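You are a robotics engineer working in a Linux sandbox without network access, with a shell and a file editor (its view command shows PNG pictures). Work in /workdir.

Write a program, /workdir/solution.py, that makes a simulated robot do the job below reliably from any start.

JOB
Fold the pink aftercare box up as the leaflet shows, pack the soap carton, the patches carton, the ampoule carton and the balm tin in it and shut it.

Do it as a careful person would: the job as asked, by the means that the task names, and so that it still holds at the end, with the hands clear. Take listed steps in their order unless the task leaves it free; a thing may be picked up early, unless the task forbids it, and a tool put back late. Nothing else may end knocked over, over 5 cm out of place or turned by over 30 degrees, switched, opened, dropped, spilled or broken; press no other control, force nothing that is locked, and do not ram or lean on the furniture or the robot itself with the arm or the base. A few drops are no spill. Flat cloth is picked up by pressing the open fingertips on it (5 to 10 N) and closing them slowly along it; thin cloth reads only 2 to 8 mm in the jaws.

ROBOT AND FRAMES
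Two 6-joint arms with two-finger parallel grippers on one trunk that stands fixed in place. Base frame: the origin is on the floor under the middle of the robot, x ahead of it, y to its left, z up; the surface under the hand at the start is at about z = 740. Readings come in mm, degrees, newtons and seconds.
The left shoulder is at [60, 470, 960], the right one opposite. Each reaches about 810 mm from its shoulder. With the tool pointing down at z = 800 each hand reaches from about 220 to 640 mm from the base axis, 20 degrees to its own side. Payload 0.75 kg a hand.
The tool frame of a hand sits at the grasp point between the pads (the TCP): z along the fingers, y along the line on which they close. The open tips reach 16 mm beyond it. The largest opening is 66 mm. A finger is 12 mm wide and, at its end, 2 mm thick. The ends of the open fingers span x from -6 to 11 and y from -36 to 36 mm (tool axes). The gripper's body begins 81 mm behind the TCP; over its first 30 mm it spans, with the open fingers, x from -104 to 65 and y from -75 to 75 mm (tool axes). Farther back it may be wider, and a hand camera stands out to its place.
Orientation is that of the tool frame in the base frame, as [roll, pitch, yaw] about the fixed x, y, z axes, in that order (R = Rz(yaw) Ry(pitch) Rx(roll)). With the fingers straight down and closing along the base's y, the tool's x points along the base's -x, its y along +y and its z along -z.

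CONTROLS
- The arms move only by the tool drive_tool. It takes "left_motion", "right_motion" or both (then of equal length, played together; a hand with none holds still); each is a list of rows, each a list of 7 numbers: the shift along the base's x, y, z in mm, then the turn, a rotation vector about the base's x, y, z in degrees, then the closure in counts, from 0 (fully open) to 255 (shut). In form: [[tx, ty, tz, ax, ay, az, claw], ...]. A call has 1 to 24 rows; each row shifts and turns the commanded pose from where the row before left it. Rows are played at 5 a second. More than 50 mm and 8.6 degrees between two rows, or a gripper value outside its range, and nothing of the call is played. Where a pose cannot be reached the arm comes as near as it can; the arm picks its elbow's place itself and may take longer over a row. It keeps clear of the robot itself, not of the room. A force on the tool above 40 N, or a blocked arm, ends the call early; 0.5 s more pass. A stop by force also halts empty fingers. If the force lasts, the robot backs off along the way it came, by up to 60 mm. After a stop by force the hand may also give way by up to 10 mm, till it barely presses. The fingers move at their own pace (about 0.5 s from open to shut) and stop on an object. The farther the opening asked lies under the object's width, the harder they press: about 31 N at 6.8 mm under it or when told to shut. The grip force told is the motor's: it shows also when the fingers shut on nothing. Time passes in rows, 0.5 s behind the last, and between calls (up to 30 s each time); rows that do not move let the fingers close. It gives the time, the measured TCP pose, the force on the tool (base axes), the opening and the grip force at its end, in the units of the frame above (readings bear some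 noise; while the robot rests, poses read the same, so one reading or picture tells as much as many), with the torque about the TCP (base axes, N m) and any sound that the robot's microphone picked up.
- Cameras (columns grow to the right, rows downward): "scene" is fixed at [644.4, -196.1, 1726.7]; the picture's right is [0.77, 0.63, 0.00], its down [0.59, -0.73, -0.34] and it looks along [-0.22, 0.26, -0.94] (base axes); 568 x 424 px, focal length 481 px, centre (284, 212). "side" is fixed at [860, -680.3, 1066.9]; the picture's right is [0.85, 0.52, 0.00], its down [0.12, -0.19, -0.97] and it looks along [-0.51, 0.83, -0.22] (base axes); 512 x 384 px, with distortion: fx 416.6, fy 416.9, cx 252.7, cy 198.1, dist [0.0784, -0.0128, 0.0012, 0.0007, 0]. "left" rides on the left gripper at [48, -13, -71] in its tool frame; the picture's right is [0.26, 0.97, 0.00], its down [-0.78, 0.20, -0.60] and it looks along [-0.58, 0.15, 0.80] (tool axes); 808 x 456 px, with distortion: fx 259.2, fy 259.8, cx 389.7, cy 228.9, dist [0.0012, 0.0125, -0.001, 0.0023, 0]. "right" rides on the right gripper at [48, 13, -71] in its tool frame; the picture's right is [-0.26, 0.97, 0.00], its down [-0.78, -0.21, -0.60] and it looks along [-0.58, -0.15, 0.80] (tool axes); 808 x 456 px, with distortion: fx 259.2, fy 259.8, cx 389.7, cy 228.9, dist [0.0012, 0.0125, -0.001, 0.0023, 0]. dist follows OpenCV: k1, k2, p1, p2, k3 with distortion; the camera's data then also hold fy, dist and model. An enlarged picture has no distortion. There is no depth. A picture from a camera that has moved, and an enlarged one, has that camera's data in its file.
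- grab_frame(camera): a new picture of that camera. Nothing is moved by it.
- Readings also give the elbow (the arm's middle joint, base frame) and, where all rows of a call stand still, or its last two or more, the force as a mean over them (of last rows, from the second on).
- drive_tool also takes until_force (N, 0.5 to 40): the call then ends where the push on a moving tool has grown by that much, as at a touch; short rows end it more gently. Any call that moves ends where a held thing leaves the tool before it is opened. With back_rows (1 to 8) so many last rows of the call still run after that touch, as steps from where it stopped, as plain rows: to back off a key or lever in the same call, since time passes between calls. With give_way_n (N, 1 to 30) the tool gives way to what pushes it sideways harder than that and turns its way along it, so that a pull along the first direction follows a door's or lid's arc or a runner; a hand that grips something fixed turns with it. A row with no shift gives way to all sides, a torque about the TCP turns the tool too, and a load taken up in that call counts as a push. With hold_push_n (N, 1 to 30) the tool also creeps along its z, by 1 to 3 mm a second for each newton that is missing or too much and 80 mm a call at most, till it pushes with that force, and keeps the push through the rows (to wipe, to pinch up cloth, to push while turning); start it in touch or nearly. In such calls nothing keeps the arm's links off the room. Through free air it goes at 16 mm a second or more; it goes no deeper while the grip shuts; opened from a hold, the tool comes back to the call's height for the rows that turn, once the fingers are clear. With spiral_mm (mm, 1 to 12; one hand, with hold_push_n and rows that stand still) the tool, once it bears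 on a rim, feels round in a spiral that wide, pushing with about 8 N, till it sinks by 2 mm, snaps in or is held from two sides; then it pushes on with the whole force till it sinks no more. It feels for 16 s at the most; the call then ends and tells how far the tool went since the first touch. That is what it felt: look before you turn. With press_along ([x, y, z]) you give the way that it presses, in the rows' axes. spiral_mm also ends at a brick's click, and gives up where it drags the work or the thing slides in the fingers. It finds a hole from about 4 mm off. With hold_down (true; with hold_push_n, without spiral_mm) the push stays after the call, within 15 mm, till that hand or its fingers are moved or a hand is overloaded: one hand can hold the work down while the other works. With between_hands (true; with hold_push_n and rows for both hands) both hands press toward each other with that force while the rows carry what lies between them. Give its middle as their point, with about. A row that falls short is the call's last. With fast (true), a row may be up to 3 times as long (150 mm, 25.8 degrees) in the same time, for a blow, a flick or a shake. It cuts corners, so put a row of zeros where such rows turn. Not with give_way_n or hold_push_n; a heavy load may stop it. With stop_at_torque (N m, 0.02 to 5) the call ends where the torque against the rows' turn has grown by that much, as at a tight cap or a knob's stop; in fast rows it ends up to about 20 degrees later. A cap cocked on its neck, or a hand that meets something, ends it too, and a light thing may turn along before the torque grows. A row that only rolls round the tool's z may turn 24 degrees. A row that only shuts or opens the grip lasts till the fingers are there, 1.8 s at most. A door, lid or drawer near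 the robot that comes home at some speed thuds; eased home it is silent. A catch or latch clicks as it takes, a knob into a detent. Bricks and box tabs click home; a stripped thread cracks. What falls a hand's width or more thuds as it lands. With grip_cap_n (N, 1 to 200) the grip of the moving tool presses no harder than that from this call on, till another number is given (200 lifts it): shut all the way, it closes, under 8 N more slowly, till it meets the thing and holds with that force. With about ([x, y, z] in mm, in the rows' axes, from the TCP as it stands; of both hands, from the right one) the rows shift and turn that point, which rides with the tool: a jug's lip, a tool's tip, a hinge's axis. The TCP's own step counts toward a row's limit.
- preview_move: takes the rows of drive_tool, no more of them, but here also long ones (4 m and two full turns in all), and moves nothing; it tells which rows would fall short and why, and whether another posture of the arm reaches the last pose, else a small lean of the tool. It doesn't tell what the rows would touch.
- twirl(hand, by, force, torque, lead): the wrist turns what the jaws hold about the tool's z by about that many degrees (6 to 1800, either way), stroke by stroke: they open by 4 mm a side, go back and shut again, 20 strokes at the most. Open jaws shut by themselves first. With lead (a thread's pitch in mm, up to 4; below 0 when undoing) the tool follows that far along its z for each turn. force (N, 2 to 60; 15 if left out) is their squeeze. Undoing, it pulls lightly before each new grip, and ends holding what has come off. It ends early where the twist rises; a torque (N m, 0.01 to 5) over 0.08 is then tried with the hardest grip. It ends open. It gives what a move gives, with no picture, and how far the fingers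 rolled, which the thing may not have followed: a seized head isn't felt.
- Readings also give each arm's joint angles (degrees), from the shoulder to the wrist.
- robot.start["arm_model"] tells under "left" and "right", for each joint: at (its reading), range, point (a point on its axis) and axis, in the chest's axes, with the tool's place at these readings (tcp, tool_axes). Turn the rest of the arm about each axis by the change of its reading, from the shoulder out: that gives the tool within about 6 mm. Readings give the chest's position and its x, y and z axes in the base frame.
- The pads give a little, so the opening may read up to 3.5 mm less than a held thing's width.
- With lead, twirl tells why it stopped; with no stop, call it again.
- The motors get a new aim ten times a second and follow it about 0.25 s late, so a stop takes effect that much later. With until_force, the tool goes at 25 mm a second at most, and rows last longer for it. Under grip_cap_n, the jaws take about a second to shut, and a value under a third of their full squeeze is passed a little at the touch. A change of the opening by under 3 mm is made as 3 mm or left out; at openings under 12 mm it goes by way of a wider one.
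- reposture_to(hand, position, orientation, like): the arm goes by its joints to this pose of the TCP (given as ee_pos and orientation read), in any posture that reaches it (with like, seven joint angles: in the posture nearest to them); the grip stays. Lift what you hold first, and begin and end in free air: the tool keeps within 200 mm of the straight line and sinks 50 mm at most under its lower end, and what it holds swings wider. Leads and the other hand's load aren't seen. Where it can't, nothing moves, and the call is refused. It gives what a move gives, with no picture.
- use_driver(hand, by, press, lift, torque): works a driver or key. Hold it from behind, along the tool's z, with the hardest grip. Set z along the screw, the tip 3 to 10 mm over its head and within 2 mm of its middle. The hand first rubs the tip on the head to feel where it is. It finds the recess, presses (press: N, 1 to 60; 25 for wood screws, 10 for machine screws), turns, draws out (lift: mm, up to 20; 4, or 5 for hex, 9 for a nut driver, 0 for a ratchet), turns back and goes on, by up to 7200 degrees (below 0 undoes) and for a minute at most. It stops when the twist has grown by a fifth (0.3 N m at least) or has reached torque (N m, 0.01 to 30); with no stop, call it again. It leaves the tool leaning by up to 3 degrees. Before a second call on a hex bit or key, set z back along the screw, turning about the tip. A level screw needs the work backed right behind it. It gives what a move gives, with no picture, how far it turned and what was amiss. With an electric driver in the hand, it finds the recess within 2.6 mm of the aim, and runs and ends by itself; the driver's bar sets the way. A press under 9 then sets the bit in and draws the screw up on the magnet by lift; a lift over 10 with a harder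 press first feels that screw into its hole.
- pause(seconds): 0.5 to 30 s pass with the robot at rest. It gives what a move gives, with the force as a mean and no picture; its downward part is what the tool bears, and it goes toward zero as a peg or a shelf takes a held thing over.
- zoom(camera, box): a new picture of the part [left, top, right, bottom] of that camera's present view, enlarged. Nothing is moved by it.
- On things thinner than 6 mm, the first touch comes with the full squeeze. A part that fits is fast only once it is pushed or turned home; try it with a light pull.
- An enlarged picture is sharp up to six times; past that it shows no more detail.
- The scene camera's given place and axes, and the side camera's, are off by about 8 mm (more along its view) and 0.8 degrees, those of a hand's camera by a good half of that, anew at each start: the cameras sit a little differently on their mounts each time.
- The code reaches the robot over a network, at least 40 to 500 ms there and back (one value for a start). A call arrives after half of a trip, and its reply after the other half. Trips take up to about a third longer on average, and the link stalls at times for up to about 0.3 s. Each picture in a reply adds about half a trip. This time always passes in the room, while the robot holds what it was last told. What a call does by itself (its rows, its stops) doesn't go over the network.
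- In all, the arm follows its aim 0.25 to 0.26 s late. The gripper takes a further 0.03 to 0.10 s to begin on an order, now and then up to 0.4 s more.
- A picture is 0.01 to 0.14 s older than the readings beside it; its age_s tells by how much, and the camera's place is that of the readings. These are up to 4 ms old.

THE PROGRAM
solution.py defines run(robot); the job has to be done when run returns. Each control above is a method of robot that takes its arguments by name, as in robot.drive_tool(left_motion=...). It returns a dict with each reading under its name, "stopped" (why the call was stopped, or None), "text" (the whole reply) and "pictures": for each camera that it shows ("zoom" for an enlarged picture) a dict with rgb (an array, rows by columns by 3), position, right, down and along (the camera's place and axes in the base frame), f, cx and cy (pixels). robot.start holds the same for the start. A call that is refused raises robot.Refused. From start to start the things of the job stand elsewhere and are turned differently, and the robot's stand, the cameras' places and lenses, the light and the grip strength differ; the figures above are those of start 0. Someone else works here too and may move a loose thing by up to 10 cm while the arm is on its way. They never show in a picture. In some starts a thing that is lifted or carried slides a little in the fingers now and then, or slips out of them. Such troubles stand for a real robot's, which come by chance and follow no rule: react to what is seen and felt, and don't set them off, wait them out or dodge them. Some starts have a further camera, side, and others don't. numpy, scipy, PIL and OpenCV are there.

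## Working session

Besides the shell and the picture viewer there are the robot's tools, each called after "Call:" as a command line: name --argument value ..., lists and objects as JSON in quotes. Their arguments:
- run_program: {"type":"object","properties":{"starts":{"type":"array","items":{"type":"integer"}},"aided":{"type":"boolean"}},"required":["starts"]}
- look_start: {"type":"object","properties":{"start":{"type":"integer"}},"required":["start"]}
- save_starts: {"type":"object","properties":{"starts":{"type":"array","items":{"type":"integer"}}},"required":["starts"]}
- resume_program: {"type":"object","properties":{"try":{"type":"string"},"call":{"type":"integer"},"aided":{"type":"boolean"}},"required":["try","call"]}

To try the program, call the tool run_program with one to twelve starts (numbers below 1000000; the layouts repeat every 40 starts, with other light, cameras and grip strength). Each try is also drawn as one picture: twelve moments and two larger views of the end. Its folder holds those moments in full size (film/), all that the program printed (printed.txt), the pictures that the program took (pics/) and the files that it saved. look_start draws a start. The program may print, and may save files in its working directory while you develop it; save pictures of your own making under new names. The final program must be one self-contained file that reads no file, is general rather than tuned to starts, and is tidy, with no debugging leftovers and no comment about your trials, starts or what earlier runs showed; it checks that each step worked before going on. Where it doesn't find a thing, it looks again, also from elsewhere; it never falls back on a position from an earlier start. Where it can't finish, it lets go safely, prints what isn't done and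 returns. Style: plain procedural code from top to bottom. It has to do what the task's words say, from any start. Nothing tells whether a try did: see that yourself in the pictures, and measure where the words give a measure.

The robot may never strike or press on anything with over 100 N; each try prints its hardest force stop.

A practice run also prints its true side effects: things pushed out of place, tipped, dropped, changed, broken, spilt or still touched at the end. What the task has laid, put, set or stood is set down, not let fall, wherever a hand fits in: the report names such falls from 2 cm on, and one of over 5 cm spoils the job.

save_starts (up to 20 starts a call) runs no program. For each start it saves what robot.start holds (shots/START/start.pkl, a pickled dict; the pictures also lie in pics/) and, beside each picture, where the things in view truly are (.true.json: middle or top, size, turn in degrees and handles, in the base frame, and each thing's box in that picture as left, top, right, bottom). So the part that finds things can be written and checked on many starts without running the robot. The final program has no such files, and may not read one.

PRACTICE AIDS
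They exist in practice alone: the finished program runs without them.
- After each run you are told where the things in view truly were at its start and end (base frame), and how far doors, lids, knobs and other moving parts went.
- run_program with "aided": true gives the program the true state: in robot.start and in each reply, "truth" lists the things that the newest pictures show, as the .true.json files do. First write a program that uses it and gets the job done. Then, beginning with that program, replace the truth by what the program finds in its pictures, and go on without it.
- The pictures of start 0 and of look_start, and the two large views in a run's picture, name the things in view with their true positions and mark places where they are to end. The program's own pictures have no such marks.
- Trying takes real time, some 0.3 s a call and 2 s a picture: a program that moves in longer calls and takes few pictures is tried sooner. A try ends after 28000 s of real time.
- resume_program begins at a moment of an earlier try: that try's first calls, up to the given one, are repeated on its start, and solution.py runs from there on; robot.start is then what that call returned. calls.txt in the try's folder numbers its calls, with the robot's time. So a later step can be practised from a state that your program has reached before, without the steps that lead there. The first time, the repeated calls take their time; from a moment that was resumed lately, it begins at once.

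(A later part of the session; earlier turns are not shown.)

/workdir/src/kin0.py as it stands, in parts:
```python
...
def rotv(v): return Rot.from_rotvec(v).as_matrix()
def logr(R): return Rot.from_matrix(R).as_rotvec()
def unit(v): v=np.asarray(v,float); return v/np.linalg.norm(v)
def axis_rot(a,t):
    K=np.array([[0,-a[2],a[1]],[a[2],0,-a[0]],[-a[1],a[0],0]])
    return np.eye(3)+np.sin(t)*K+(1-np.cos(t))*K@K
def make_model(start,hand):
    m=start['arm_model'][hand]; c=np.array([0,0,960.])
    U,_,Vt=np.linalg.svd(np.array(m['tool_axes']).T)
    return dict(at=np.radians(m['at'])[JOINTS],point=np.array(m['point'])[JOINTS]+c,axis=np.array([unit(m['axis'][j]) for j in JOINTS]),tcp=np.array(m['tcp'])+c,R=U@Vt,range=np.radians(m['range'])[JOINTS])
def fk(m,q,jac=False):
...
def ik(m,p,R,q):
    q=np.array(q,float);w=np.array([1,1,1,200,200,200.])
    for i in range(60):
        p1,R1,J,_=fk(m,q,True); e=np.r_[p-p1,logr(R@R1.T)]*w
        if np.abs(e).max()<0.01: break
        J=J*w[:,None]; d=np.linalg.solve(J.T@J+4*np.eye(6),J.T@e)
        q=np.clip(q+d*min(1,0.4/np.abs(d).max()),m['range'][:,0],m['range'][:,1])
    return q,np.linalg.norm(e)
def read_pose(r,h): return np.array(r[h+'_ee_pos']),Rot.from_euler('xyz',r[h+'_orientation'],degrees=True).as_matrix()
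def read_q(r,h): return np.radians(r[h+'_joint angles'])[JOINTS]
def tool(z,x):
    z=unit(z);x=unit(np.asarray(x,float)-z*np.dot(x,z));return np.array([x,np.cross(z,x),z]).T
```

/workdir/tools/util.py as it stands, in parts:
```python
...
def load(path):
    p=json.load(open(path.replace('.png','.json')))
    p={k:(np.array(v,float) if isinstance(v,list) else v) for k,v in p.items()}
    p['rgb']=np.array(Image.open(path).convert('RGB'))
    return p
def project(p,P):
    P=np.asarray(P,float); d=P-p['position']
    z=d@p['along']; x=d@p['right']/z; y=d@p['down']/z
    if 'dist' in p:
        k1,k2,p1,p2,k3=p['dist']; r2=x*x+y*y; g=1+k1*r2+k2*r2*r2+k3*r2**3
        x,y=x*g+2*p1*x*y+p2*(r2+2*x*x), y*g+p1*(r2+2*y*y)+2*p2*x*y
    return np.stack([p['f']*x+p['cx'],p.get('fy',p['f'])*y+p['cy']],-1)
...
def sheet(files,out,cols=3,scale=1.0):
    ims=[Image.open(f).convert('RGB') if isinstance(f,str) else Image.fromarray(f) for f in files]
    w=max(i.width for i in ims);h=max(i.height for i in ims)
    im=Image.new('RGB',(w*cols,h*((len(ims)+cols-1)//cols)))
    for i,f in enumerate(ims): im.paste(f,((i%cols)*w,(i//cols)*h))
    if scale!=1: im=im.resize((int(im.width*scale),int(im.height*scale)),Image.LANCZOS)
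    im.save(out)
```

```bash
cd /workdir; cat > /tmp/a.py <<'E'
import sys; sys.path[:0]=['tools','src']
exec(open('src/kin0.py').read()); exec(open('src/vis0.py').read())
from scipy.optimize import least_squares
np.set_printoptions(precision=1,suppress=True,linewidth=200)
out=pickle.load(open('/tmp/pnp.pkl','rb'))
def grav(M,q):
    p,R,J,P=fk(M,q,True); A=J[3:].T
    pts=[(0.8,(P[1]+P[2])/2+0,1),(0.45,(P[2]+P[3])/2,2),(0.45,P[4]*.7+P[3]*.3,3),(0.15,P[5],4),(0.75,p-R[:,2]*115-R[:,0]*10,5)]
    tau=np.zeros(6)
    for m,c,l in pts:
        for j in range(l+1): tau[j]+=A[j]@np.cross((c-P[j])/1000,[0,0,-9.81*m])
    return tau
for mode in (0,1,2):
 for s in (5,0,4):
  S,log=pickle.load(open(f'runs/007_start{s}/log.pkl','rb'))
  b=[t for t in S['truth'] if t['name']=='pink aftercare box'][0]
  M={h:make_model(S,h) for h in('left','right')}
  D={h:[d for d in out[s,h] if d[3]>100] for h in M}
  G={h:[grav(M[h],d[0]) for d in D[h]] for h in M}
  def res(x,full=False):
    Rb=axis_rot([0,0,1],np.radians(b['yaw']+x[2])); tb=np.array(b['centre'][:2]+[740])+[x[0],x[1],0]
    r=[x[:3]/0.3];E=[]
    for k,h in enumerate(M):
        y=x[3+k*24:27+k*24]; r+=[y[:6]/2,y[6:9]/5,y[9:12]/0.5,y[12:18]/(1 if mode else 1e-3),y[18:]/(1 if mode==2 else 1e-3)]
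        for (q,R,t,n,e,A,Rtc,ttc),g in zip(D[h],G[h]):
            p,Rt=fk(M[h],q+np.radians(y[:6]+y[12:18]*g+y[18:]*np.tanh(g/0.02)))
            Rc=Rb.T@Rt@rotv(np.radians(y[9:12]))@Rtc; tc=Rb.T@(p+Rt@(ttc+y[6:9])-tb)
            d=np.r_[tc-t,logr(Rc@R.T)*200]
            C=np.linalg.inv(A)*1.0+np.diag([.3,.3,.3,.2,.2,.2])**2
            r.append(np.linalg.cholesky(np.linalg.inv(C)).T@d)
            E.append(np.r_[d[:3]+np.cross(d[3:]/200,-Rb.T@Rt@ttc),np.degrees(d[3:]/200)])
    return np.array(E) if full else np.concatenate(r)
  o=least_squares(res,np.zeros(51),loss='soft_l1',max_nfev=15)
  E=res(o.x,True); print('mode',mode,s,'cost',round(o.cost,1),o.x[:3],'rms',np.sqrt((E**2).mean(0)).round(2).tolist())
  for k in (0,1):
    y=o.x[3+k*24:27+k*24]; print('    dq',y[:6],'ct',y[6:9],'cr',y[9:12],'comp',y[12:18].round(2).tolist() if mode else '','play',y[18:].round(2).tolist() if mode==2 else '')
E
time python3 /tmp/a.py
```

```text
mode 0 5 cost 174.7 [0.4 0.2 0.6] rms [1.17, 1.32, 1.33, 0.23, 0.43, 0.17]
    dq [-0.2 -0.9  0.8  0.8 -0.3 -1.3] ct [ 0.1  0.  -0.6] cr [ 0.1 -0.2  1.2] comp  play 
    dq [-0.  -0.2  0.7  0.9 -1.3  0.4] ct [ 1.  -0.1 -0.2] cr [ 0.  -0.   0.7] comp  play 
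mode 0 0 cost 283.5 [0.5 0.5 1.1] rms [1.95, 1.89, 1.56, 0.31, 0.36, 0.3]
    dq [-1.3 -0.3  0.2  2.8 -0.3  0.1] ct [-0.1  0.1 -0.2] cr [ 0.4  0.1 -0.1] comp  play 
    dq [ 0.3 -0.8  1.   0.1 -1.   0.6] ct [ 0.9  0.5 -0.5] cr [-0.2  0.3  0.4] comp  play 
mode 0 4 cost 0.0 [0. 0. 0.] rms nan
    dq [0. 0. 0. 0. 0. 0.] ct [0. 0. 0.] cr [0. 0. 0.] comp  play 
    dq [0. 0. 0. 0. 0. 0.] ct [0. 0. 0.] cr [0. 0. 0.] comp  play 
mode 1 5 cost 86.6 [1.2 0.9 0.7] rms [1.18, 0.61, 0.83, 0.17, 0.37, 0.14]
    dq [-0.3  0.  -0.4  0.8 -0.7 -3. ] ct [ 0.8 -1.9 -7.4] cr [ 0.1 -0.2 -0.5] comp [0.0, -0.0, 0.16, -0.1, 0.24, -0.07] play 
    dq [-0.1  0.1 -1.1  1.  -0.8  0.8] ct [ 1.9 -0.2  1.2] cr [ 0.1 -0.1  0. ] comp [0.0, -0.03, 0.35, 0.54, -0.74, 0.52] play 
mode 1 0 cost 219.2 [0.3 0.2 0.8] rms [1.6, 1.82, 1.3, 0.26, 0.26, 0.24]
    dq [-1.4 -0.5 -0.   3.2 -0.5 -0.3] ct [-0.2  0.1 -0.3] cr [0.  0.2 0.3] comp [-0.0, -0.0, 0.1, 0.4, -0.1, 0.0] play 
    dq [ 0.2 -0.2 -0.1  0.2 -1.5  0.8] ct [ 1.   0.8 -0.2] cr [-0.2  0.3  0.3] comp [0.0, -0.11, 0.45, 0.27, -0.39, 0.02] play 
mode 1 4 cost 0.0 [0. 0. 0.] rms nan
    dq [0. 0. 0. 0. 0. 0.] ct [0. 0. 0.] cr [0. 0. 0.] comp [0.0, 0.0, 0.0, 0.0, 0.0, 0.0] play 
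    dq [0. 0. 0. 0. 0. 0.] ct [0. 0. 0.] cr [0. 0. 0.] comp [0.0, 0.0, 0.0, 0.0, 0.0, 0.0] play 
mode 2 5 cost 103.6 [0.5 0.8 0.7] rms [1.28, 0.75, 0.91, 0.18, 0.42, 0.14]
    dq [-0.2 -0.7  0.1  0.8 -0.6 -1.2] ct [ 0.3 -0.7 -3.2] cr [-0.  -0.   1.1] comp [0.0, 0.05, 0.2, -0.4, 0.61, 0.07] play [-0.0, -0.6, 0.08, 0.08, -0.29, 0.02]
    dq [-0.1  0.  -0.3  1.1 -0.5  0.4] ct [1.9 0.  0.5] cr [ 0.1 -0.2  0.4] comp [0.0, -0.02, 0.23, 0.36, -0.67, -0.01] play [-0.0, 0.04, -0.27, 0.02, -0.36, 0.05]
mode 2 0 cost 371.0 [0.2 0.1 0.8] rms [1.82, 2.16, 1.63, 0.38, 0.46, 0.35]
    dq [-1.  -0.1  0.   2.4 -0.3  0.4] ct [-0.1  0.1 -0.1] cr [ 0.5  0.3 -0.4] comp [0.0, -0.02, 0.02, 0.04, -0.17, -0.0] play [0.0, -0.08, 0.03, -0.32, -0.26, -0.13]
    dq [ 0.3 -0.1 -0.   0.2 -0.9  0.7] ct [ 0.5  0.5 -0.1] cr [-0.2  0.5  0.5] comp [-0.0, -0.12, 0.47, 0.16, -0.26, -0.0] play [-0.0, -0.1, -0.01, 0.12, -0.85, 0.07]
mode 2 4 cost 0.0 [0. 0. 0.] rms nan
    dq [0. 0. 0. 0. 0. 0.] ct [0. 0. 0.] cr [0. 0. 0.] comp [0.0, 0.0, 0.0, 0.0, 0.0, 0.0] play [0.0, 0.0, 0.0, 0.0, 0.0, 0.0]
    dq [0. 0. 0. 0. 0. 0.] ct [0. 0. 0.] cr [0. 0. 0.] comp [0.0, 0.0, 0.0, 0.0, 0.0, 0.0] play [0.0, 0.0, 0.0, 0.0, 0.0, 0.0]/tmp/a.py:34: RuntimeWarning: Mean of empty slice.
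  E=res(o.x,True); print('mode',mode,s,'cost',round(o.cost,1),o.x[:3],'rms',np.sqrt((E**2).mean(0)).round(2).tolist())
numpy/_core/_methods.py:144: RuntimeWarning: invalid value encountered in scalar divide
  ret = ret.dtype.type(ret / rcount)

real	0m25.768s
user	0m30.754s
sys	0m0.267s
```

```bash
cd /workdir; cat > /tmp/e1.py <<'E'
def run(robot):
    S=robot.start; sd=S['pictures']['side']; log=[]
    v=unit(sd['along']*[1,1,0]); p=sd['position']+v*520; p[2]=sd['position'][2]-30
    for k,(x,claw) in enumerate([(v,0),(-v,255),(np.cross([0,0,1],v),255),(-np.cross([0,0,1],v),0)]):
        R=tool([0,0,-1],x)
        try: r=robot.reposture_to(hand='right',position=list(p),orientation=list(Rot.from_matrix(R).as_euler('xyz',degrees=True)))
        except robot.Refused as e: print(e); continue
        r=robot.drive_tool(right_motion=[[0]*6+[claw]]*4)
        for c,w in ((p+[0,0,30],60),(p+[0,0,110],170)):
            d=c-sd['position']; u=sd['f']*(d@sd['right'])/(d@sd['along'])+sd['cx']; vv=sd['f']*(d@sd['down'])/(d@sd['along'])+sd['cy']
            z=robot.zoom(camera='side',box=[max(0,int(u-w)),max(0,int(vv-w*.75)),min(512,int(u+w)),int(vv+w*.75)])
            log.append((r,z['pictures']['zoom']))
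        z=robot.zoom(camera='right',box=[270,110,510,245]); log.append((r,z['pictures']['zoom']))
    pickle.dump((S,log),open('log.pkl','wb'))
E
cat src/kin0.py /tmp/e1.py > solution.py
```

```text
(no output)
```

Call:
run_program --starts '[0]'

```text
start 0: the program ran to its end; ended at 1 s after 4 calls; force stops 0; side effects: none; picture: runs/008_start0/film.png
truly, at the start (base frame, mm): pink aftercare box middle [360.0, 153.0, 741.0], turned -32.0 degrees; soap carton middle [454.0, -73.0, 758.0], turned -62.0 degrees; pink aftercare box inside top [361.0, 155.0, 743.0], turned -32.0 degrees; patches carton middle [599.0, -109.0, 757.0], turned -62.0 degrees; ampoule carton middle [551.0, -21.0, 757.0], turned -62.0 degrees; balm tin middle [502.0, -161.0, 757.0], turned -62.0 degrees; pink aftercare box inner wall middle [282.0, 26.0, 741.0], turned to -0.0 degrees (shut 90.0, open 0.0); pink aftercare box right front ear middle [407.0, 16.0, 741.0], turned to -0.0 degrees (shut 90.0, open 0.0); pink aftercare box wall top middle [297.0, 50.0, 741.0], turned to -0.0 degrees (shut 90.0, open 0.0); pink aftercare box front wall middle [312.0, 75.0, 741.0], turned to -0.0 degrees (shut 90.0, open 0.0); aftercare board middle [527.0, -91.0, 744.0], turned -62.0 degrees; pink aftercare box left front ear middle [216.0, 134.0, 741.0], turned to -0.0 degrees (shut 90.0, open 0.0); pink aftercare box left side middle [265.0, 212.0, 741.0], turned to -0.0 degrees (shut 90.0, open 0.0); pink aftercare box right side middle [456.0, 94.0, 741.0], turned to -0.0 degrees (shut 90.0, open 0.0); pink aftercare box left back ear middle [313.0, 290.0, 741.0], turned to 0.0 degrees (shut 90.0, open 0.0); pink aftercare box back wall middle [409.0,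 232.0, 741.0], turned to -0.0 degrees (shut 90.0, open 0.0)
truly, at the end (base frame, mm): pink aftercare box middle [360.0, 153.0, 741.0], turned -32.0 degrees; soap carton middle [454.0, -73.0, 758.0], turned -62.0 degrees; pink aftercare box inside top [361.0, 155.0, 743.0], turned -32.0 degrees; patches carton middle [599.0, -109.0, 757.0], turned -62.0 degrees; ampoule carton middle [551.0, -21.0, 757.0], turned -62.0 degrees; balm tin middle [502.0, -161.0, 757.0], turned -62.0 degrees; pink aftercare box inner wall middle [282.0, 26.0, 741.0], turned to -0.0 degrees (shut 90.0, open 0.0); pink aftercare box right front ear middle [407.0, 16.0, 741.0], turned to -0.0 degrees (shut 90.0, open 0.0); pink aftercare box wall top middle [297.0, 50.0, 741.0], turned to -0.0 degrees (shut 90.0, open 0.0); pink aftercare box front wall middle [312.0, 75.0, 741.0], turned to -0.0 degrees (shut 90.0, open 0.0); aftercare board middle [527.0, -91.0, 744.0], turned -62.0 degrees; pink aftercare box left front ear middle [216.0, 134.0, 741.0], turned to -0.0 degrees (shut 90.0, open 0.0); pink aftercare box left side middle [265.0, 212.0, 741.0], turned to -0.0 degrees (shut 90.0, open 0.0); pink aftercare box right side middle [456.0, 94.0, 741.0], turned to -0.0 degrees (shut 90.0, open 0.0); pink aftercare box left back ear middle [313.0, 290.0, 741.0], turned to 0.0 degrees (shut 90.0, open 0.0); pink aftercare box back wall middle [409.0, 232.0, 741.0], turned to -0.0 degrees (shut 90.0, open 0.0)
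truly, parts that move: pink aftercare box inner wall turns from 90 (shut) to 0 (open) degrees: -0 at the start, -0 to -0 on the way, -0 at the end; pink aftercare box right front ear turns from 90 (shut) to 0 (open) degrees: -0 at the start, -0 to -0 on the way, -0 at the end; pink aftercare box wall top turns from 90 (shut) to 0 (open) degrees: -0 at the start, -0 to -0 on the way, -0 at the end; pink aftercare box front wall turns from 90 (shut) to 0 (open) degrees: -0 at the start, -0 to -0 on the way, -0 at the end; pink aftercare box left front ear turns from 90 (shut) to 0 (open) degrees: -0 at the start, -0 to -0 on the way, -0 at the end; pink aftercare box left side turns from 90 (shut) to 0 (open) degrees: -0 at the start, -0 to -0 on the way, -0 at the end; pink aftercare box right side turns from 90 (shut) to 0 (open) degrees: -0 at the start, -0 to -0 on the way, -0 at the end; pink aftercare box left back ear turns from 90 (shut) to 0 (open) degrees: 0 at the start, 0 to 0 on the way, 0 at the end
it found no way there; nothing moved
it found no way there; nothing moved
it found no way there; nothing moved
it found no way there; nothing moved
```

```bash
cd /workdir; cat > /tmp/a.py <<'E'
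import sys; sys.path[:0]=['tools','src']
from util import *; from kin0 import *
import glob
S,log=pickle.load(open(sorted(glob.glob('runs/*/log.pkl'))[-1],'rb'))
ims=[]
for i,(r,p) in enumerate(log):
    if i%3==2: continue
    pt,R=read_pose(r,'right'); d=unit(pt-p['position']); a=0 if abs(d@R[:,0])<0.5 else 1
    ext=(60,-85,25,5) if i%3==0 else (150,-245,30,2)
    s=ext[3]; U,Z=np.meshgrid(np.arange(-ext[0],ext[0],1/s),np.arange(ext[1],ext[2],1/s))
    uv=project(p,pt+U[...,None]*R[:,a]+Z[...,None]*R[:,2]).astype(np.float32)
    im=cv2.remap(p['rgb'],uv[...,0],uv[...,1],cv2.INTER_CUBIC); im=(255*(im/255)**0.6).astype(np.uint8)
    g=10 if s==5 else 50
    for u in range(-ext[0],ext[0],g): im[:,(u+ext[0])*s]=[255,0,0] if u==0 else im[:,(u+ext[0])*s]//2+[0,100,0]
    for z in range(-240 if s==2 else -80,ext[2],g if s==5 else 40): im[(z-ext[1])*s]=[255,0,0] if z==0 else im[(z-ext[1])*s]//2+[0,100,0]
    cv2.putText(im,'xy'[a]+' right',(5,20),0,0.7,(255,255,0),2); ims.append(im)
sheet([ims[i] for i in (0,2,4,1,3,5)] if len(ims)>=6 else ims,'/tmp/a.png',3); print(len(ims))
E
python3 /tmp/a.py
```

```text
Traceback (most recent call last):
  File "/tmp/a.py", line 17, in <module>
    sheet([ims[i] for i in (0,2,4,1,3,5)] if len(ims)>=6 else ims,'/tmp/a.png',3); print(len(ims))
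    ~~~~~^^^^^^^^^^^^^^^^^^^^^^^^^^^^^^^^^^^^^^^^^^^^^^^^^^^^^^^^^^^^^^^^^^^^^^^^
  File "/workdir/tools/util.py", line 24, in sheet
    w=max(i.width for i in ims);h=max(i.height for i in ims)
ValueError: max() iterable argument is empty
```

View /tmp/a.png

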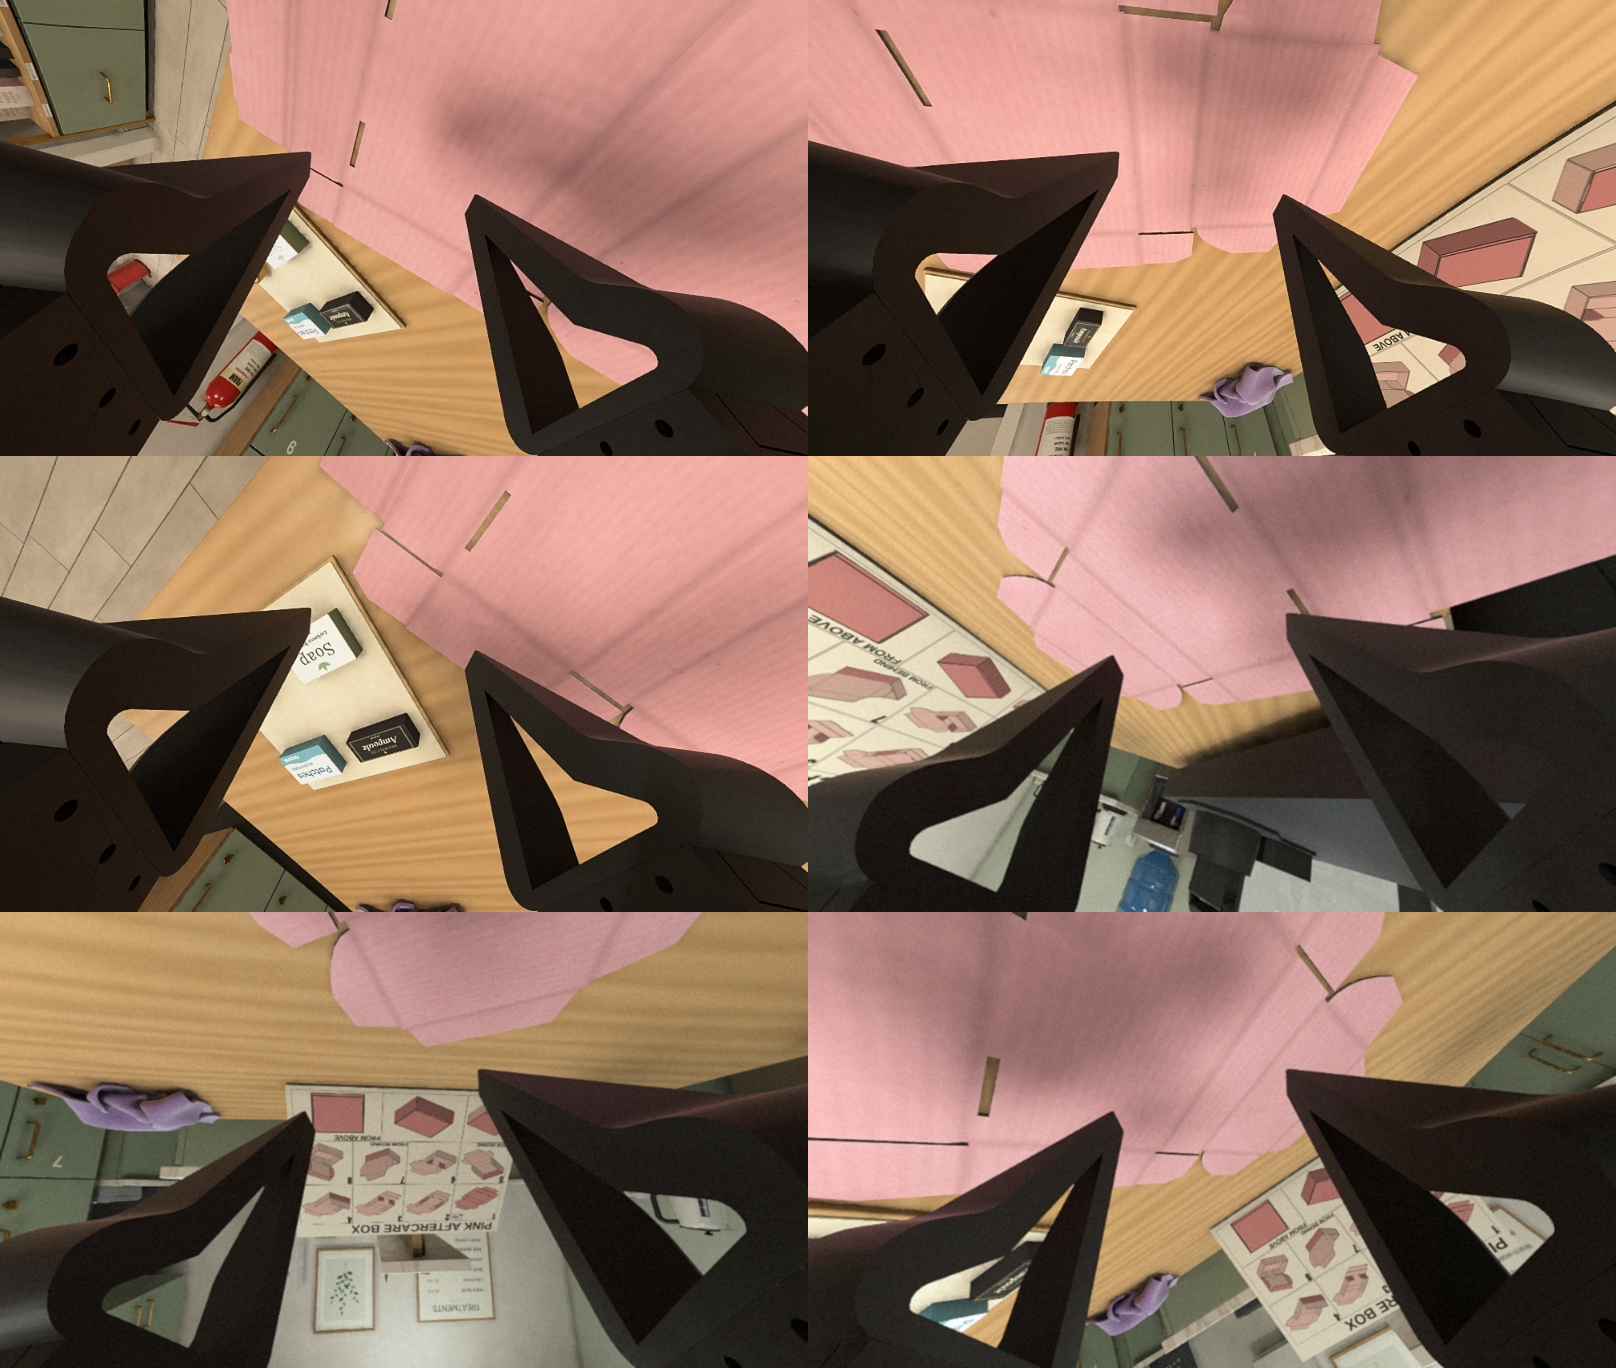

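```bash
cd /workdir; sed -i "s/    v=unit(sd\['along'\].*/    p=np.array([500,-290,1000.]); v=unit((p-sd['position'])*[1,1,0])/" /tmp/e1.py; cat src/kin0.py /tmp/e1.py > solution.py
```

```text
(no output)
```

Call:
run_program --starts '[0]'

```text
start 0: the program ran to its end; ended at 20 s after 20 calls; force stops 0; side effects: none; picture: runs/009_start0/film.png
truly, at the start (base frame, mm): pink aftercare box middle [360.0, 153.0, 741.0], turned -32.0 degrees; soap carton middle [454.0, -73.0, 758.0], turned -62.0 degrees; pink aftercare box inside top [361.0, 155.0, 743.0], turned -32.0 degrees; patches carton middle [599.0, -109.0, 757.0], turned -62.0 degrees; ampoule carton middle [551.0, -21.0, 757.0], turned -62.0 degrees; balm tin middle [502.0, -161.0, 757.0], turned -62.0 degrees; pink aftercare box inner wall middle [282.0, 26.0, 741.0], turned to -0.0 degrees (shut 90.0, open 0.0); pink aftercare box right front ear middle [407.0, 16.0, 741.0], turned to -0.0 degrees (shut 90.0, open 0.0); pink aftercare box wall top middle [297.0, 50.0, 741.0], turned to -0.0 degrees (shut 90.0, open 0.0); pink aftercare box front wall middle [312.0, 75.0, 741.0], turned to -0.0 degrees (shut 90.0, open 0.0); aftercare board middle [527.0, -91.0, 744.0], turned -62.0 degrees; pink aftercare box left front ear middle [216.0, 134.0, 741.0], turned to -0.0 degrees (shut 90.0, open 0.0); pink aftercare box left side middle [265.0, 212.0, 741.0], turned to -0.0 degrees (shut 90.0, open 0.0); pink aftercare box right side middle [456.0, 94.0, 741.0], turned to -0.0 degrees (shut 90.0, open 0.0); pink aftercare box left back ear middle [313.0, 290.0, 741.0], turned to 0.0 degrees (shut 90.0, open 0.0); pink aftercare box back wall middle [409.0, 232.0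, 741.0], turned to -0.0 degrees (shut 90.0, open 0.0)
truly, at the end (base frame, mm): pink aftercare box middle [360.0, 153.0, 741.0], turned -32.0 degrees; soap carton middle [454.0, -73.0, 758.0], turned -62.0 degrees; pink aftercare box inside top [361.0, 155.0, 743.0], turned -32.0 degrees; patches carton middle [599.0, -109.0, 757.0], turned -62.0 degrees; ampoule carton middle [551.0, -21.0, 757.0], turned -62.0 degrees; balm tin middle [502.0, -161.0, 757.0], turned -62.0 degrees; aftercare board middle [527.0, -91.0, 744.0], turned -62.0 degrees; pink aftercare box left front ear middle [216.0, 134.0, 741.0], turned to -0.0 degrees (shut 90.0, open 0.0); pink aftercare box front wall middle [312.0, 75.0, 741.0], turned to -0.0 degrees (shut 90.0, open 0.0); pink aftercare box wall top middle [297.0, 50.0, 741.0], turned to -0.0 degrees (shut 90.0, open 0.0); pink aftercare box inner wall middle [282.0, 26.0, 741.0], turned to -0.0 degrees (shut 90.0, open 0.0); pink aftercare box left side middle [265.0, 212.0, 741.0], turned to -0.0 degrees (shut 90.0, open 0.0); pink aftercare box right front ear middle [407.0, 16.0, 741.0], turned to -0.0 degrees (shut 90.0, open 0.0); pink aftercare box left back ear middle [313.0, 290.0, 741.0], turned to 0.0 degrees (shut 90.0, open 0.0); pink aftercare box back wall middle [409.0, 232.0, 741.0], turned to -0.0 degrees (shut 90.0, open 0.0); pink aftercare box right side middle [456.0, 94.0, 741.0], turned to -0.0 degrees (shut 90.0, open 0.0)
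truly, parts that move: pink aftercare box inner wall turns from 90 (shut) to 0 (open) degrees: -0 at the start, -0 to -0 on the way, -0 at the end; pink aftercare box right front ear turns from 90 (shut) to 0 (open) degrees: -0 at the start, -0 to -0 on the way, -0 at the end; pink aftercare box wall top turns from 90 (shut) to 0 (open) degrees: -0 at the start, -0 to -0 on the way, -0 at the end; pink aftercare box front wall turns from 90 (shut) to 0 (open) degrees: -0 at the start, -0 to -0 on the way, -0 at the end; pink aftercare box left front ear turns from 90 (shut) to 0 (open) degrees: -0 at the start, -0 to -0 on the way, -0 at the end; pink aftercare box left side turns from 90 (shut) to 0 (open) degrees: -0 at the start, -0 to -0 on the way, -0 at the end; pink aftercare box right side turns from 90 (shut) to 0 (open) degrees: -0 at the start, -0 to -0 on the way, -0 at the end; pink aftercare box left back ear turns from 90 (shut) to 0 (open) degrees: 0 at the start, 0 to 0 on the way, 0 at the end
```

```bash
cd /workdir; rm /tmp/a.png; python3 /tmp/a.py
```

```text
8
```

View /tmp/a.png

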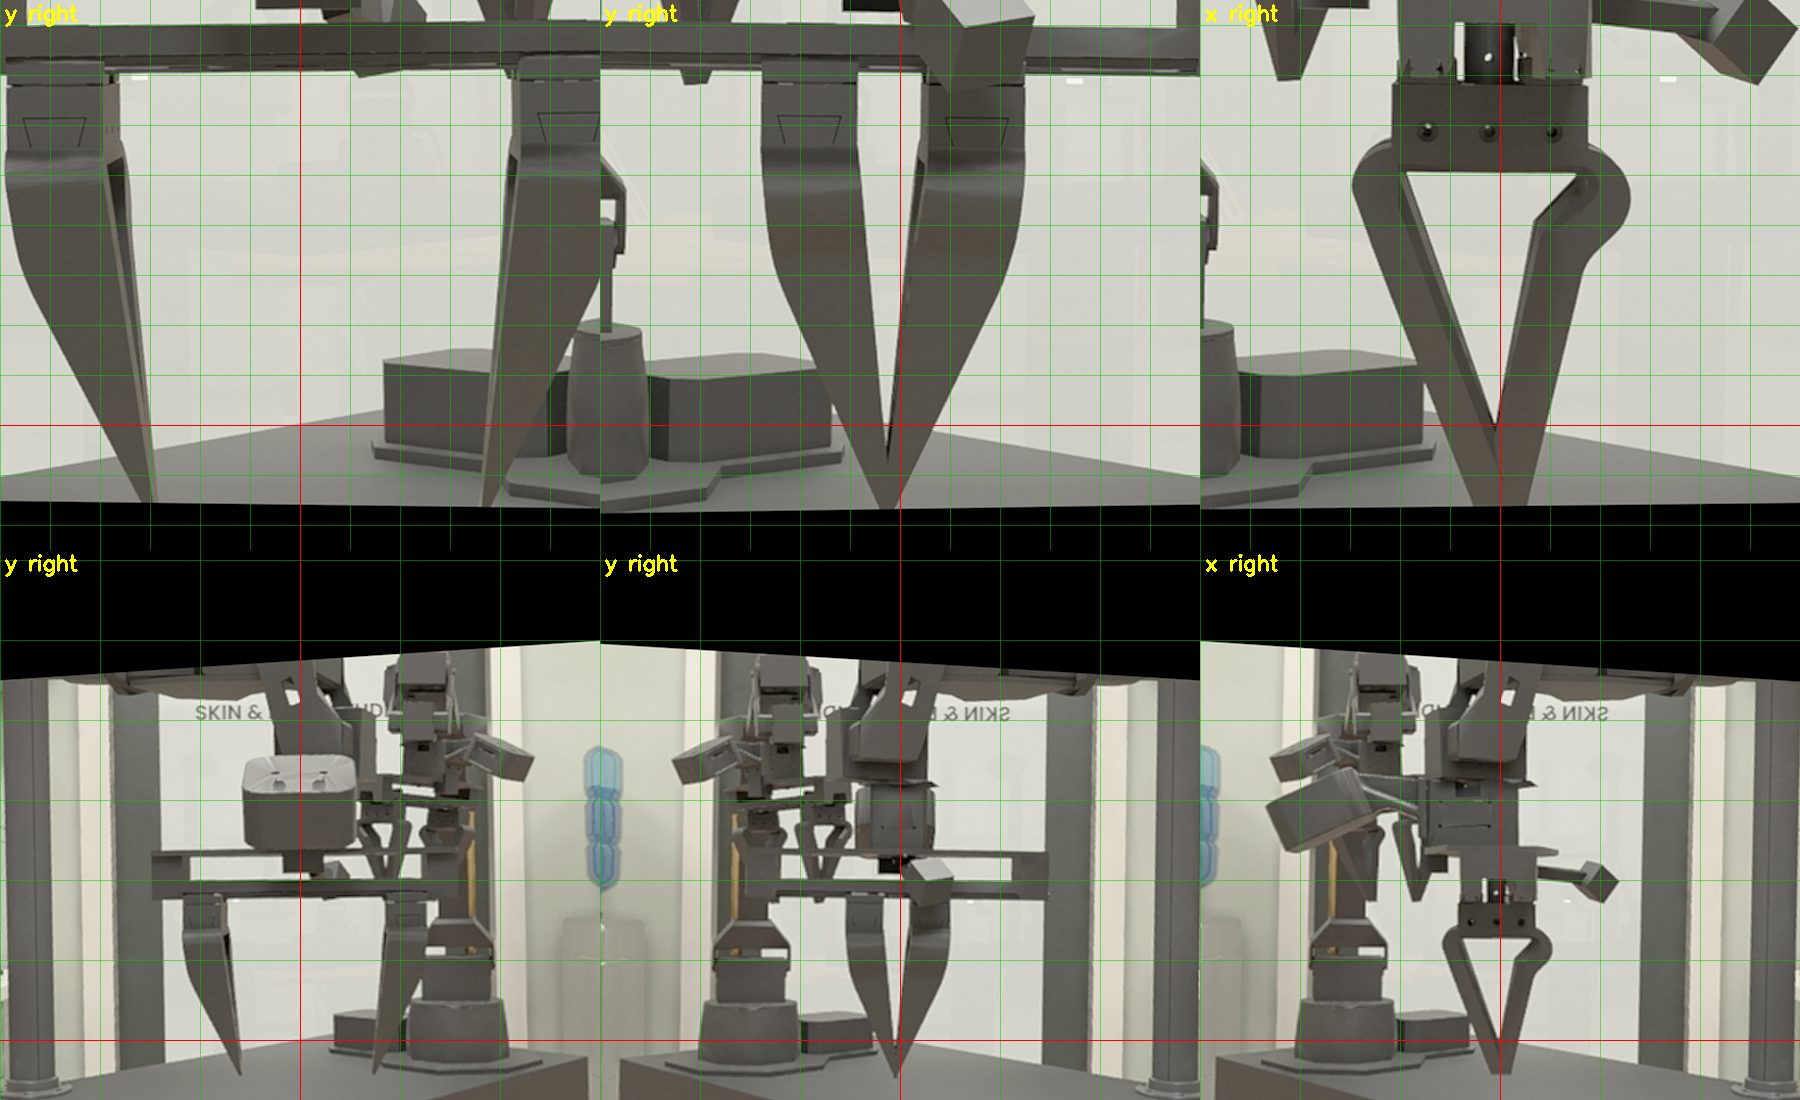

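```bash
cd /workdir
cat > /tmp/a.py <<'E'
import sys; sys.path[:0]=['tools','src']
exec(open('src/kin0.py').read())
np.set_printoptions(precision=2,suppress=True,linewidth=200)
def grav(M,q):
    p,R,J,P=fk(M,q,True); A=J[3:].T
    pts=[(0.8,(P[1]+P[2])/2+0,1),(0.45,(P[2]+P[3])/2,2),(0.45,P[4]*.7+P[3]*.3,3),(0.15,P[5],4),(0.75,p-R[:,2]*115-R[:,0]*10,5)]
    tau=np.zeros(6)
    for m,c,l in pts:
        for j in range(l+1): tau[j]+=A[j]@np.cross((c-P[j])/1000,[0,0,-9.81*m])
    return tau
for s in (5,0,4):
  S,log=pickle.load(open(f'runs/007_start{s}/log.pkl','rb'))
  for h in ('left','right'):
    M=make_model(S,h); prev=None; X=[];Y=[];JJ=[]
    for d in log:
        if d['hand']!=h or d['tag']=='pic': continue
        q=ik(M,*read_pose(d,h),read_q(d,h))[0]; p,R=d['cmd'][h]
        qc,e=ik(M,p,R,q)
        if prev is not None:
            f=0.12; q2=ik(M,p+(prev[0]-p)*f,rotv(logr(prev[1]@R.T)*f)@R,q)[0]
            X.append((grav(M,q),np.tanh(np.degrees(qc-q2)/0.5)));Y.append(np.degrees(q-qc));JJ.append(fk(M,q,True)[2])
        prev=(p,R)
    X=np.array(X);Y=np.array(Y);Rr=Y.copy();o=[]
    for j in range(6):
        A=np.c_[X[:,0,j],X[:,1,j]]; c=np.linalg.lstsq(A,Y[:,j],rcond=1e-3)[0]; Rr[:,j]-=A@c; o.append(c)
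    print(s,h,'g',np.array(o)[:,0],'f',np.array(o)[:,1],'res',Rr.std(0),'mm',np.array([J[:3]@np.radians(r) for J,r in zip(JJ,Rr)]).std(0))
E
python3 /tmp/a.py
```

```text
5 left g [0.   0.15 0.09 0.83 0.49 1.67] f [-0.21 -0.76 -0.6  -0.19 -0.08 -0.33] res [0.11 0.17 0.22 0.16 0.18 0.22] mm [0.93 0.69 1.36]
5 right g [ 0.    0.13  0.11  0.82  0.68 13.32] f [-0.19 -0.72 -0.32 -0.23  0.04 -0.54] res [0.16 0.37 0.35 0.37 0.24 0.43] mm [1.46 0.95 4.  ]
0 left g [ 0.    0.12  0.13  0.55  0.77 -3.68] f [-0.27 -0.74 -0.66 -0.2  -0.21 -0.39] res [0.16 0.29 0.33 0.3  0.24 0.33] mm [0.87 1.07 1.96]
0 right g [0.   0.16 0.08 0.65 0.49 5.24] f [-0.24 -0.91 -0.5  -0.16 -0.03 -0.47] res [0.16 0.43 0.49 0.33 0.37 0.37] mm [1.68 0.78 3.39]
4 left g [ 0.    0.16  0.07  0.42  0.37 10.08] f [-0.27 -0.81 -0.6  -0.16 -0.29 -0.45] res [0.14 0.23 0.23 0.23 0.22 0.21] mm [0.9  0.6  1.32]
4 right g [0.   0.18 0.01 0.56 0.9  4.28] f [-0.2  -0.93 -0.45 -0.22  0.01 -0.48] res [0.19 0.43 0.49 0.22 0.45 0.24] mm [1.81 0.98 3.81]
```

```bash
cd /workdir; cat > src/mot0.py <<'E'
SAG=np.radians([0,0.15,0.1,0.6,0.55,0]); FRIC=np.radians([0.24,0.8,0.6,0.2,0.2,0.42])
W={'log':[]}
def grav(M,q):
    p,R,J,P=fk(M,q,True); A=J[3:].T; tau=np.zeros(6)
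    for m,c,l in [(0.8,(P[1]+P[2])/2,2),(0.45,(P[2]+P[3])/2,3),(0.45,P[4]*.7+P[3]*.3,4),(0.15,P[5],5),(0.75,p-R[:,2]*115-R[:,0]*10,6)]:
        tau[:l]+=(A[:l]*np.cross((c-P[:l])/1000,[0,0,-9.81*m])).sum(1)
    return tau
def set_box(x,y,yaw): W['Rb']=axis_rot([0,0,1],np.radians(yaw)); W['tb']=np.array([x,y,740.])
def true_pose(h,r=None):
    a=W[h]; r=r or W['r']; q=ik(a['M'],*read_pose(r,h),read_q(r,h))[0]; return fk(a['M'],q+a['dq'])
def tip_off(w,f): return np.array([2.5,f*w/2,16.])
def tip_now(h,f=0):
    p,R=true_pose(h); return W['Rb'].T@(p+R@tip_off(W['r'][h+'_gripper_width'],f)-W['tb'])
def pose(tip,z,x,w=0,f=0):
    R=W['Rb']@tool(z,x); return (W['tb']+W['Rb']@np.array(tip,float)-R@tip_off(w,f),R,w)
def play(rows,**kw):
    n=max(len(v) for v in rows.values())
    for v in rows.values():
        while len(v)<n: v.append([0]*6+[v[-1][6]])
    for i in range(0,n,24):
        r=W['r']=W['robot'].drive_tool(**{h+'_motion':v[i:i+24] for h,v in rows.items()},**kw); W['n']+=1
        if r['stopped']: print('STOP',W['n'],r['stopped'][:90])
def rows_for(h,path,speed,turn=35):
    a=W[h]; M=a['M']; rows=[]
    for p,R,w in path:
        p0,R0,w0=a['at']; dr=logr(R@R0.T); n=int(max(np.linalg.norm(p-p0)/speed,np.degrees(np.linalg.norm(dr))/turn,abs(w-w0)/120)*5+0.999) or 1
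        for k in range(1,n+1):
            q,e=ik(M,p0+(p-p0)*k/n,rotv(dr*k/n)@R0,a['q'])
            if e>1: print('unreachable',h,round(e),p.round())
            a['dir']=np.clip(a['dir']+np.degrees(q-a['q'])/0.15,-1,1); a['q']=q
            pc,Rc=fk(M,q-a['dq']-SAG*grav(M,q)+FRIC*a['dir'])
            d=np.r_[pc-a['cmd'][0],np.degrees(logr(Rc@a['cmd'][1].T))]; m=int(max(np.linalg.norm(d[:3])/49,np.linalg.norm(d[3:])/8.5))+1
            rows+=[list(d/m)+[int(round(255*(1-(w0+(w-w0)*k/n)/66)))]]*m; a['cmd']=(pc,Rc)
        a['at']=(p,R,w)
    return rows
def go(speed=120,kw={},**paths):
    play({h:rows_for(h,p if isinstance(p,list) else [p],speed) for h,p in paths.items()},**kw)
def snap(tag,cams=('side',),c=(0,0,25),size=170):
    out={}
    for cam in cams:
        sd=W['cams'][cam]
        if cam in('left','right'): z=W['robot'].grab_frame(camera=cam); pic=z['pictures'][cam]
        else:
            d=W['tb']+W['Rb']@np.array(c,float)-sd['position']; D=d@sd['along']; u=sd['f']*(d@sd['right'])/D+sd['cx']; v=sd['f']*(d@sd['down'])/D+sd['cy']; w=size*sd['f']/D
            H,Wd=sd['rgb'].shape[:2]
            z=W['robot'].zoom(camera=cam,box=[max(0,int(u-w)),max(0,int(v-w*.75)),min(Wd,int(u+w)),min(H,int(v+w*.75))])
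        W['n']+=1
        for t in z.get('truth',[]):
            if 'now' in t: out[''.join(w[0] for w in t['name'].split()[3:]) if t['name'][-3:]!='lid' else 'lid']=round(t['now'])
            elif t['name']=='pink aftercare box': out['box']=t['centre']+[t['yaw'],t['tilt']]
    r=W['r']; LOG(tag,W['n'],{k:v for k,v in out.items() if v},*[(h[0],tip_now(h,W[h].get('f',0)).round(1).tolist(),r[h+'_wrist_force']) for h in('left','right')])
    return out
def LOG(*a): print(*a,file=open('log.txt','a'))
def mark(tag):
    pickle.dump({k:v for k,v in W.items() if k!='robot'},open(f'st_{tag}.pkl','wb')); LOG('MARK',tag,W['n'])
def begin(robot,dq):
    S=robot.start; W.update(robot=robot,r=S,n=0,cams=S['pictures'])
    for h,s in (('left',1),('right',-1)):
        M=make_model(S,h); p=np.array([330,250*s,1000.]); R=tool([0,0,-1],[-1,0,0])
        W['r']=robot.reposture_to(hand=h,position=list(p),orientation=[180,0,180]); W['n']+=1
        W[h]=dict(M=M,cmd=(p,R),at=(p,R,66),q=ik(M,p,R,read_q(W['r'],h))[0],dq=np.radians(dq[h]),dir=np.zeros(6))
def resume(robot,blob):
    import base64,zlib
    W.update(pickle.loads(zlib.decompress(base64.b64decode(blob)))); W['robot']=robot
DQ5={'left':[-0.3,0,0.3,0.8,-0.7,-2.7],'right':[0,-0.2,0.7,0.9,-1.3,1.0]}
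E
cat > tools/mk.py <<'E'
# usage: mk.py exp.py [state.pkl] -> solution.py
import sys,pickle,zlib,base64,numpy as np
src=''.join(open(f'/workdir/src/{n}.py').read() for n in ('kin0','mot0'))
if len(sys.argv)>2:
    W=pickle.load(open(sys.argv[2],'rb'))
    for p in W['cams'].values(): p['rgb']=np.zeros(p['rgb'].shape[:2],np.uint8)
    W['r'].pop('pictures',None)
    src+='BLOB=%r\n'%base64.b64encode(zlib.compress(pickle.dumps(W))); print('resume at call',W['n'])
open('/workdir/solution.py','w').write(src+open(sys.argv[1]).read())
E
cat > tools/last.py <<'E'
# usage: last.py [cols] [scale] [first] [last] -> prints log, sheet of pics in /tmp/a.png
import sys,glob,os; sys.path.insert(0,'/workdir/tools')
from util import *
d=sorted(glob.glob('/workdir/runs/*'))[-1]; print(d)
if os.path.exists('/tmp/a.png'): os.remove('/tmp/a.png')
if os.path.exists(d+'/log.txt'): print(open(d+'/log.txt').read())
a=sys.argv[1:]
fs=[f for f in sorted(glob.glob(d+'/pics/*.png')) if '/000_' not in f]
fs=fs[int(a[2]) if len(a)>2 else 0:int(a[3]) if len(a)>3 else None]
if fs: sheet(fs,'/tmp/a.png',int(a[0]) if a else 4,float(a[1]) if len(a)>1 else 0.7)
E
cat > /tmp/e1.py <<'E'
def run(robot):
    begin(robot,DQ5); set_box(338.4,89.3,-20.4)
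    zl=[0.5,-0.25,-1]; xl=[-1,0.5,0]
    zr=[-0.3,0.6,-1]; xr=[0,-1,0]; W['right']['f']=-1
    go(left=[pose([-20,10,100],zl,xl),pose([-20,10,20],zl,xl)],right=[pose([146,0,120],zr,xr,66,-1),pose([146,0,20],zr,xr,66,-1)])
    go(30,left=pose([-20,10,-5],zl,xl),right=pose([146,0,-2],zr,xr,66,-1)); snap('down',c=(110,0,10),size=90)
    mark('a')
    go(15,right=pose([133,0,-2],zr,xr,66,-1)); snap('push',c=(110,0,10),size=90)
    def arc(t,r): return pose([86.5+r*np.cos(np.radians(t)),0,r*np.sin(np.radians(t))],zr,xr,66,-1)
    go(15,right=[arc(t,46.5) for t in (3,6,9,12)]); snap('12',c=(110,0,10),size=90)
    go(25,right=[arc(t,45) for t in (18,24,30,36)]); snap('36',c=(110,0,10),size=90)
    go(40,right=[arc(t,r) for t,r in ((45,42),(60,38),(75,38),(90,38))]); snap('90',c=(110,0,10),size=90)
    go(40,right=[arc(t,r) for t,r in ((45,70),)]); snap('rel',c=(110,0,10),size=90)
    robot.pause(seconds=10); W['n']+=1; snap('rel10',c=(110,0,10),size=90)
E
python3 tools/mk.py /tmp/e1.py
```

```text
(no output)
```

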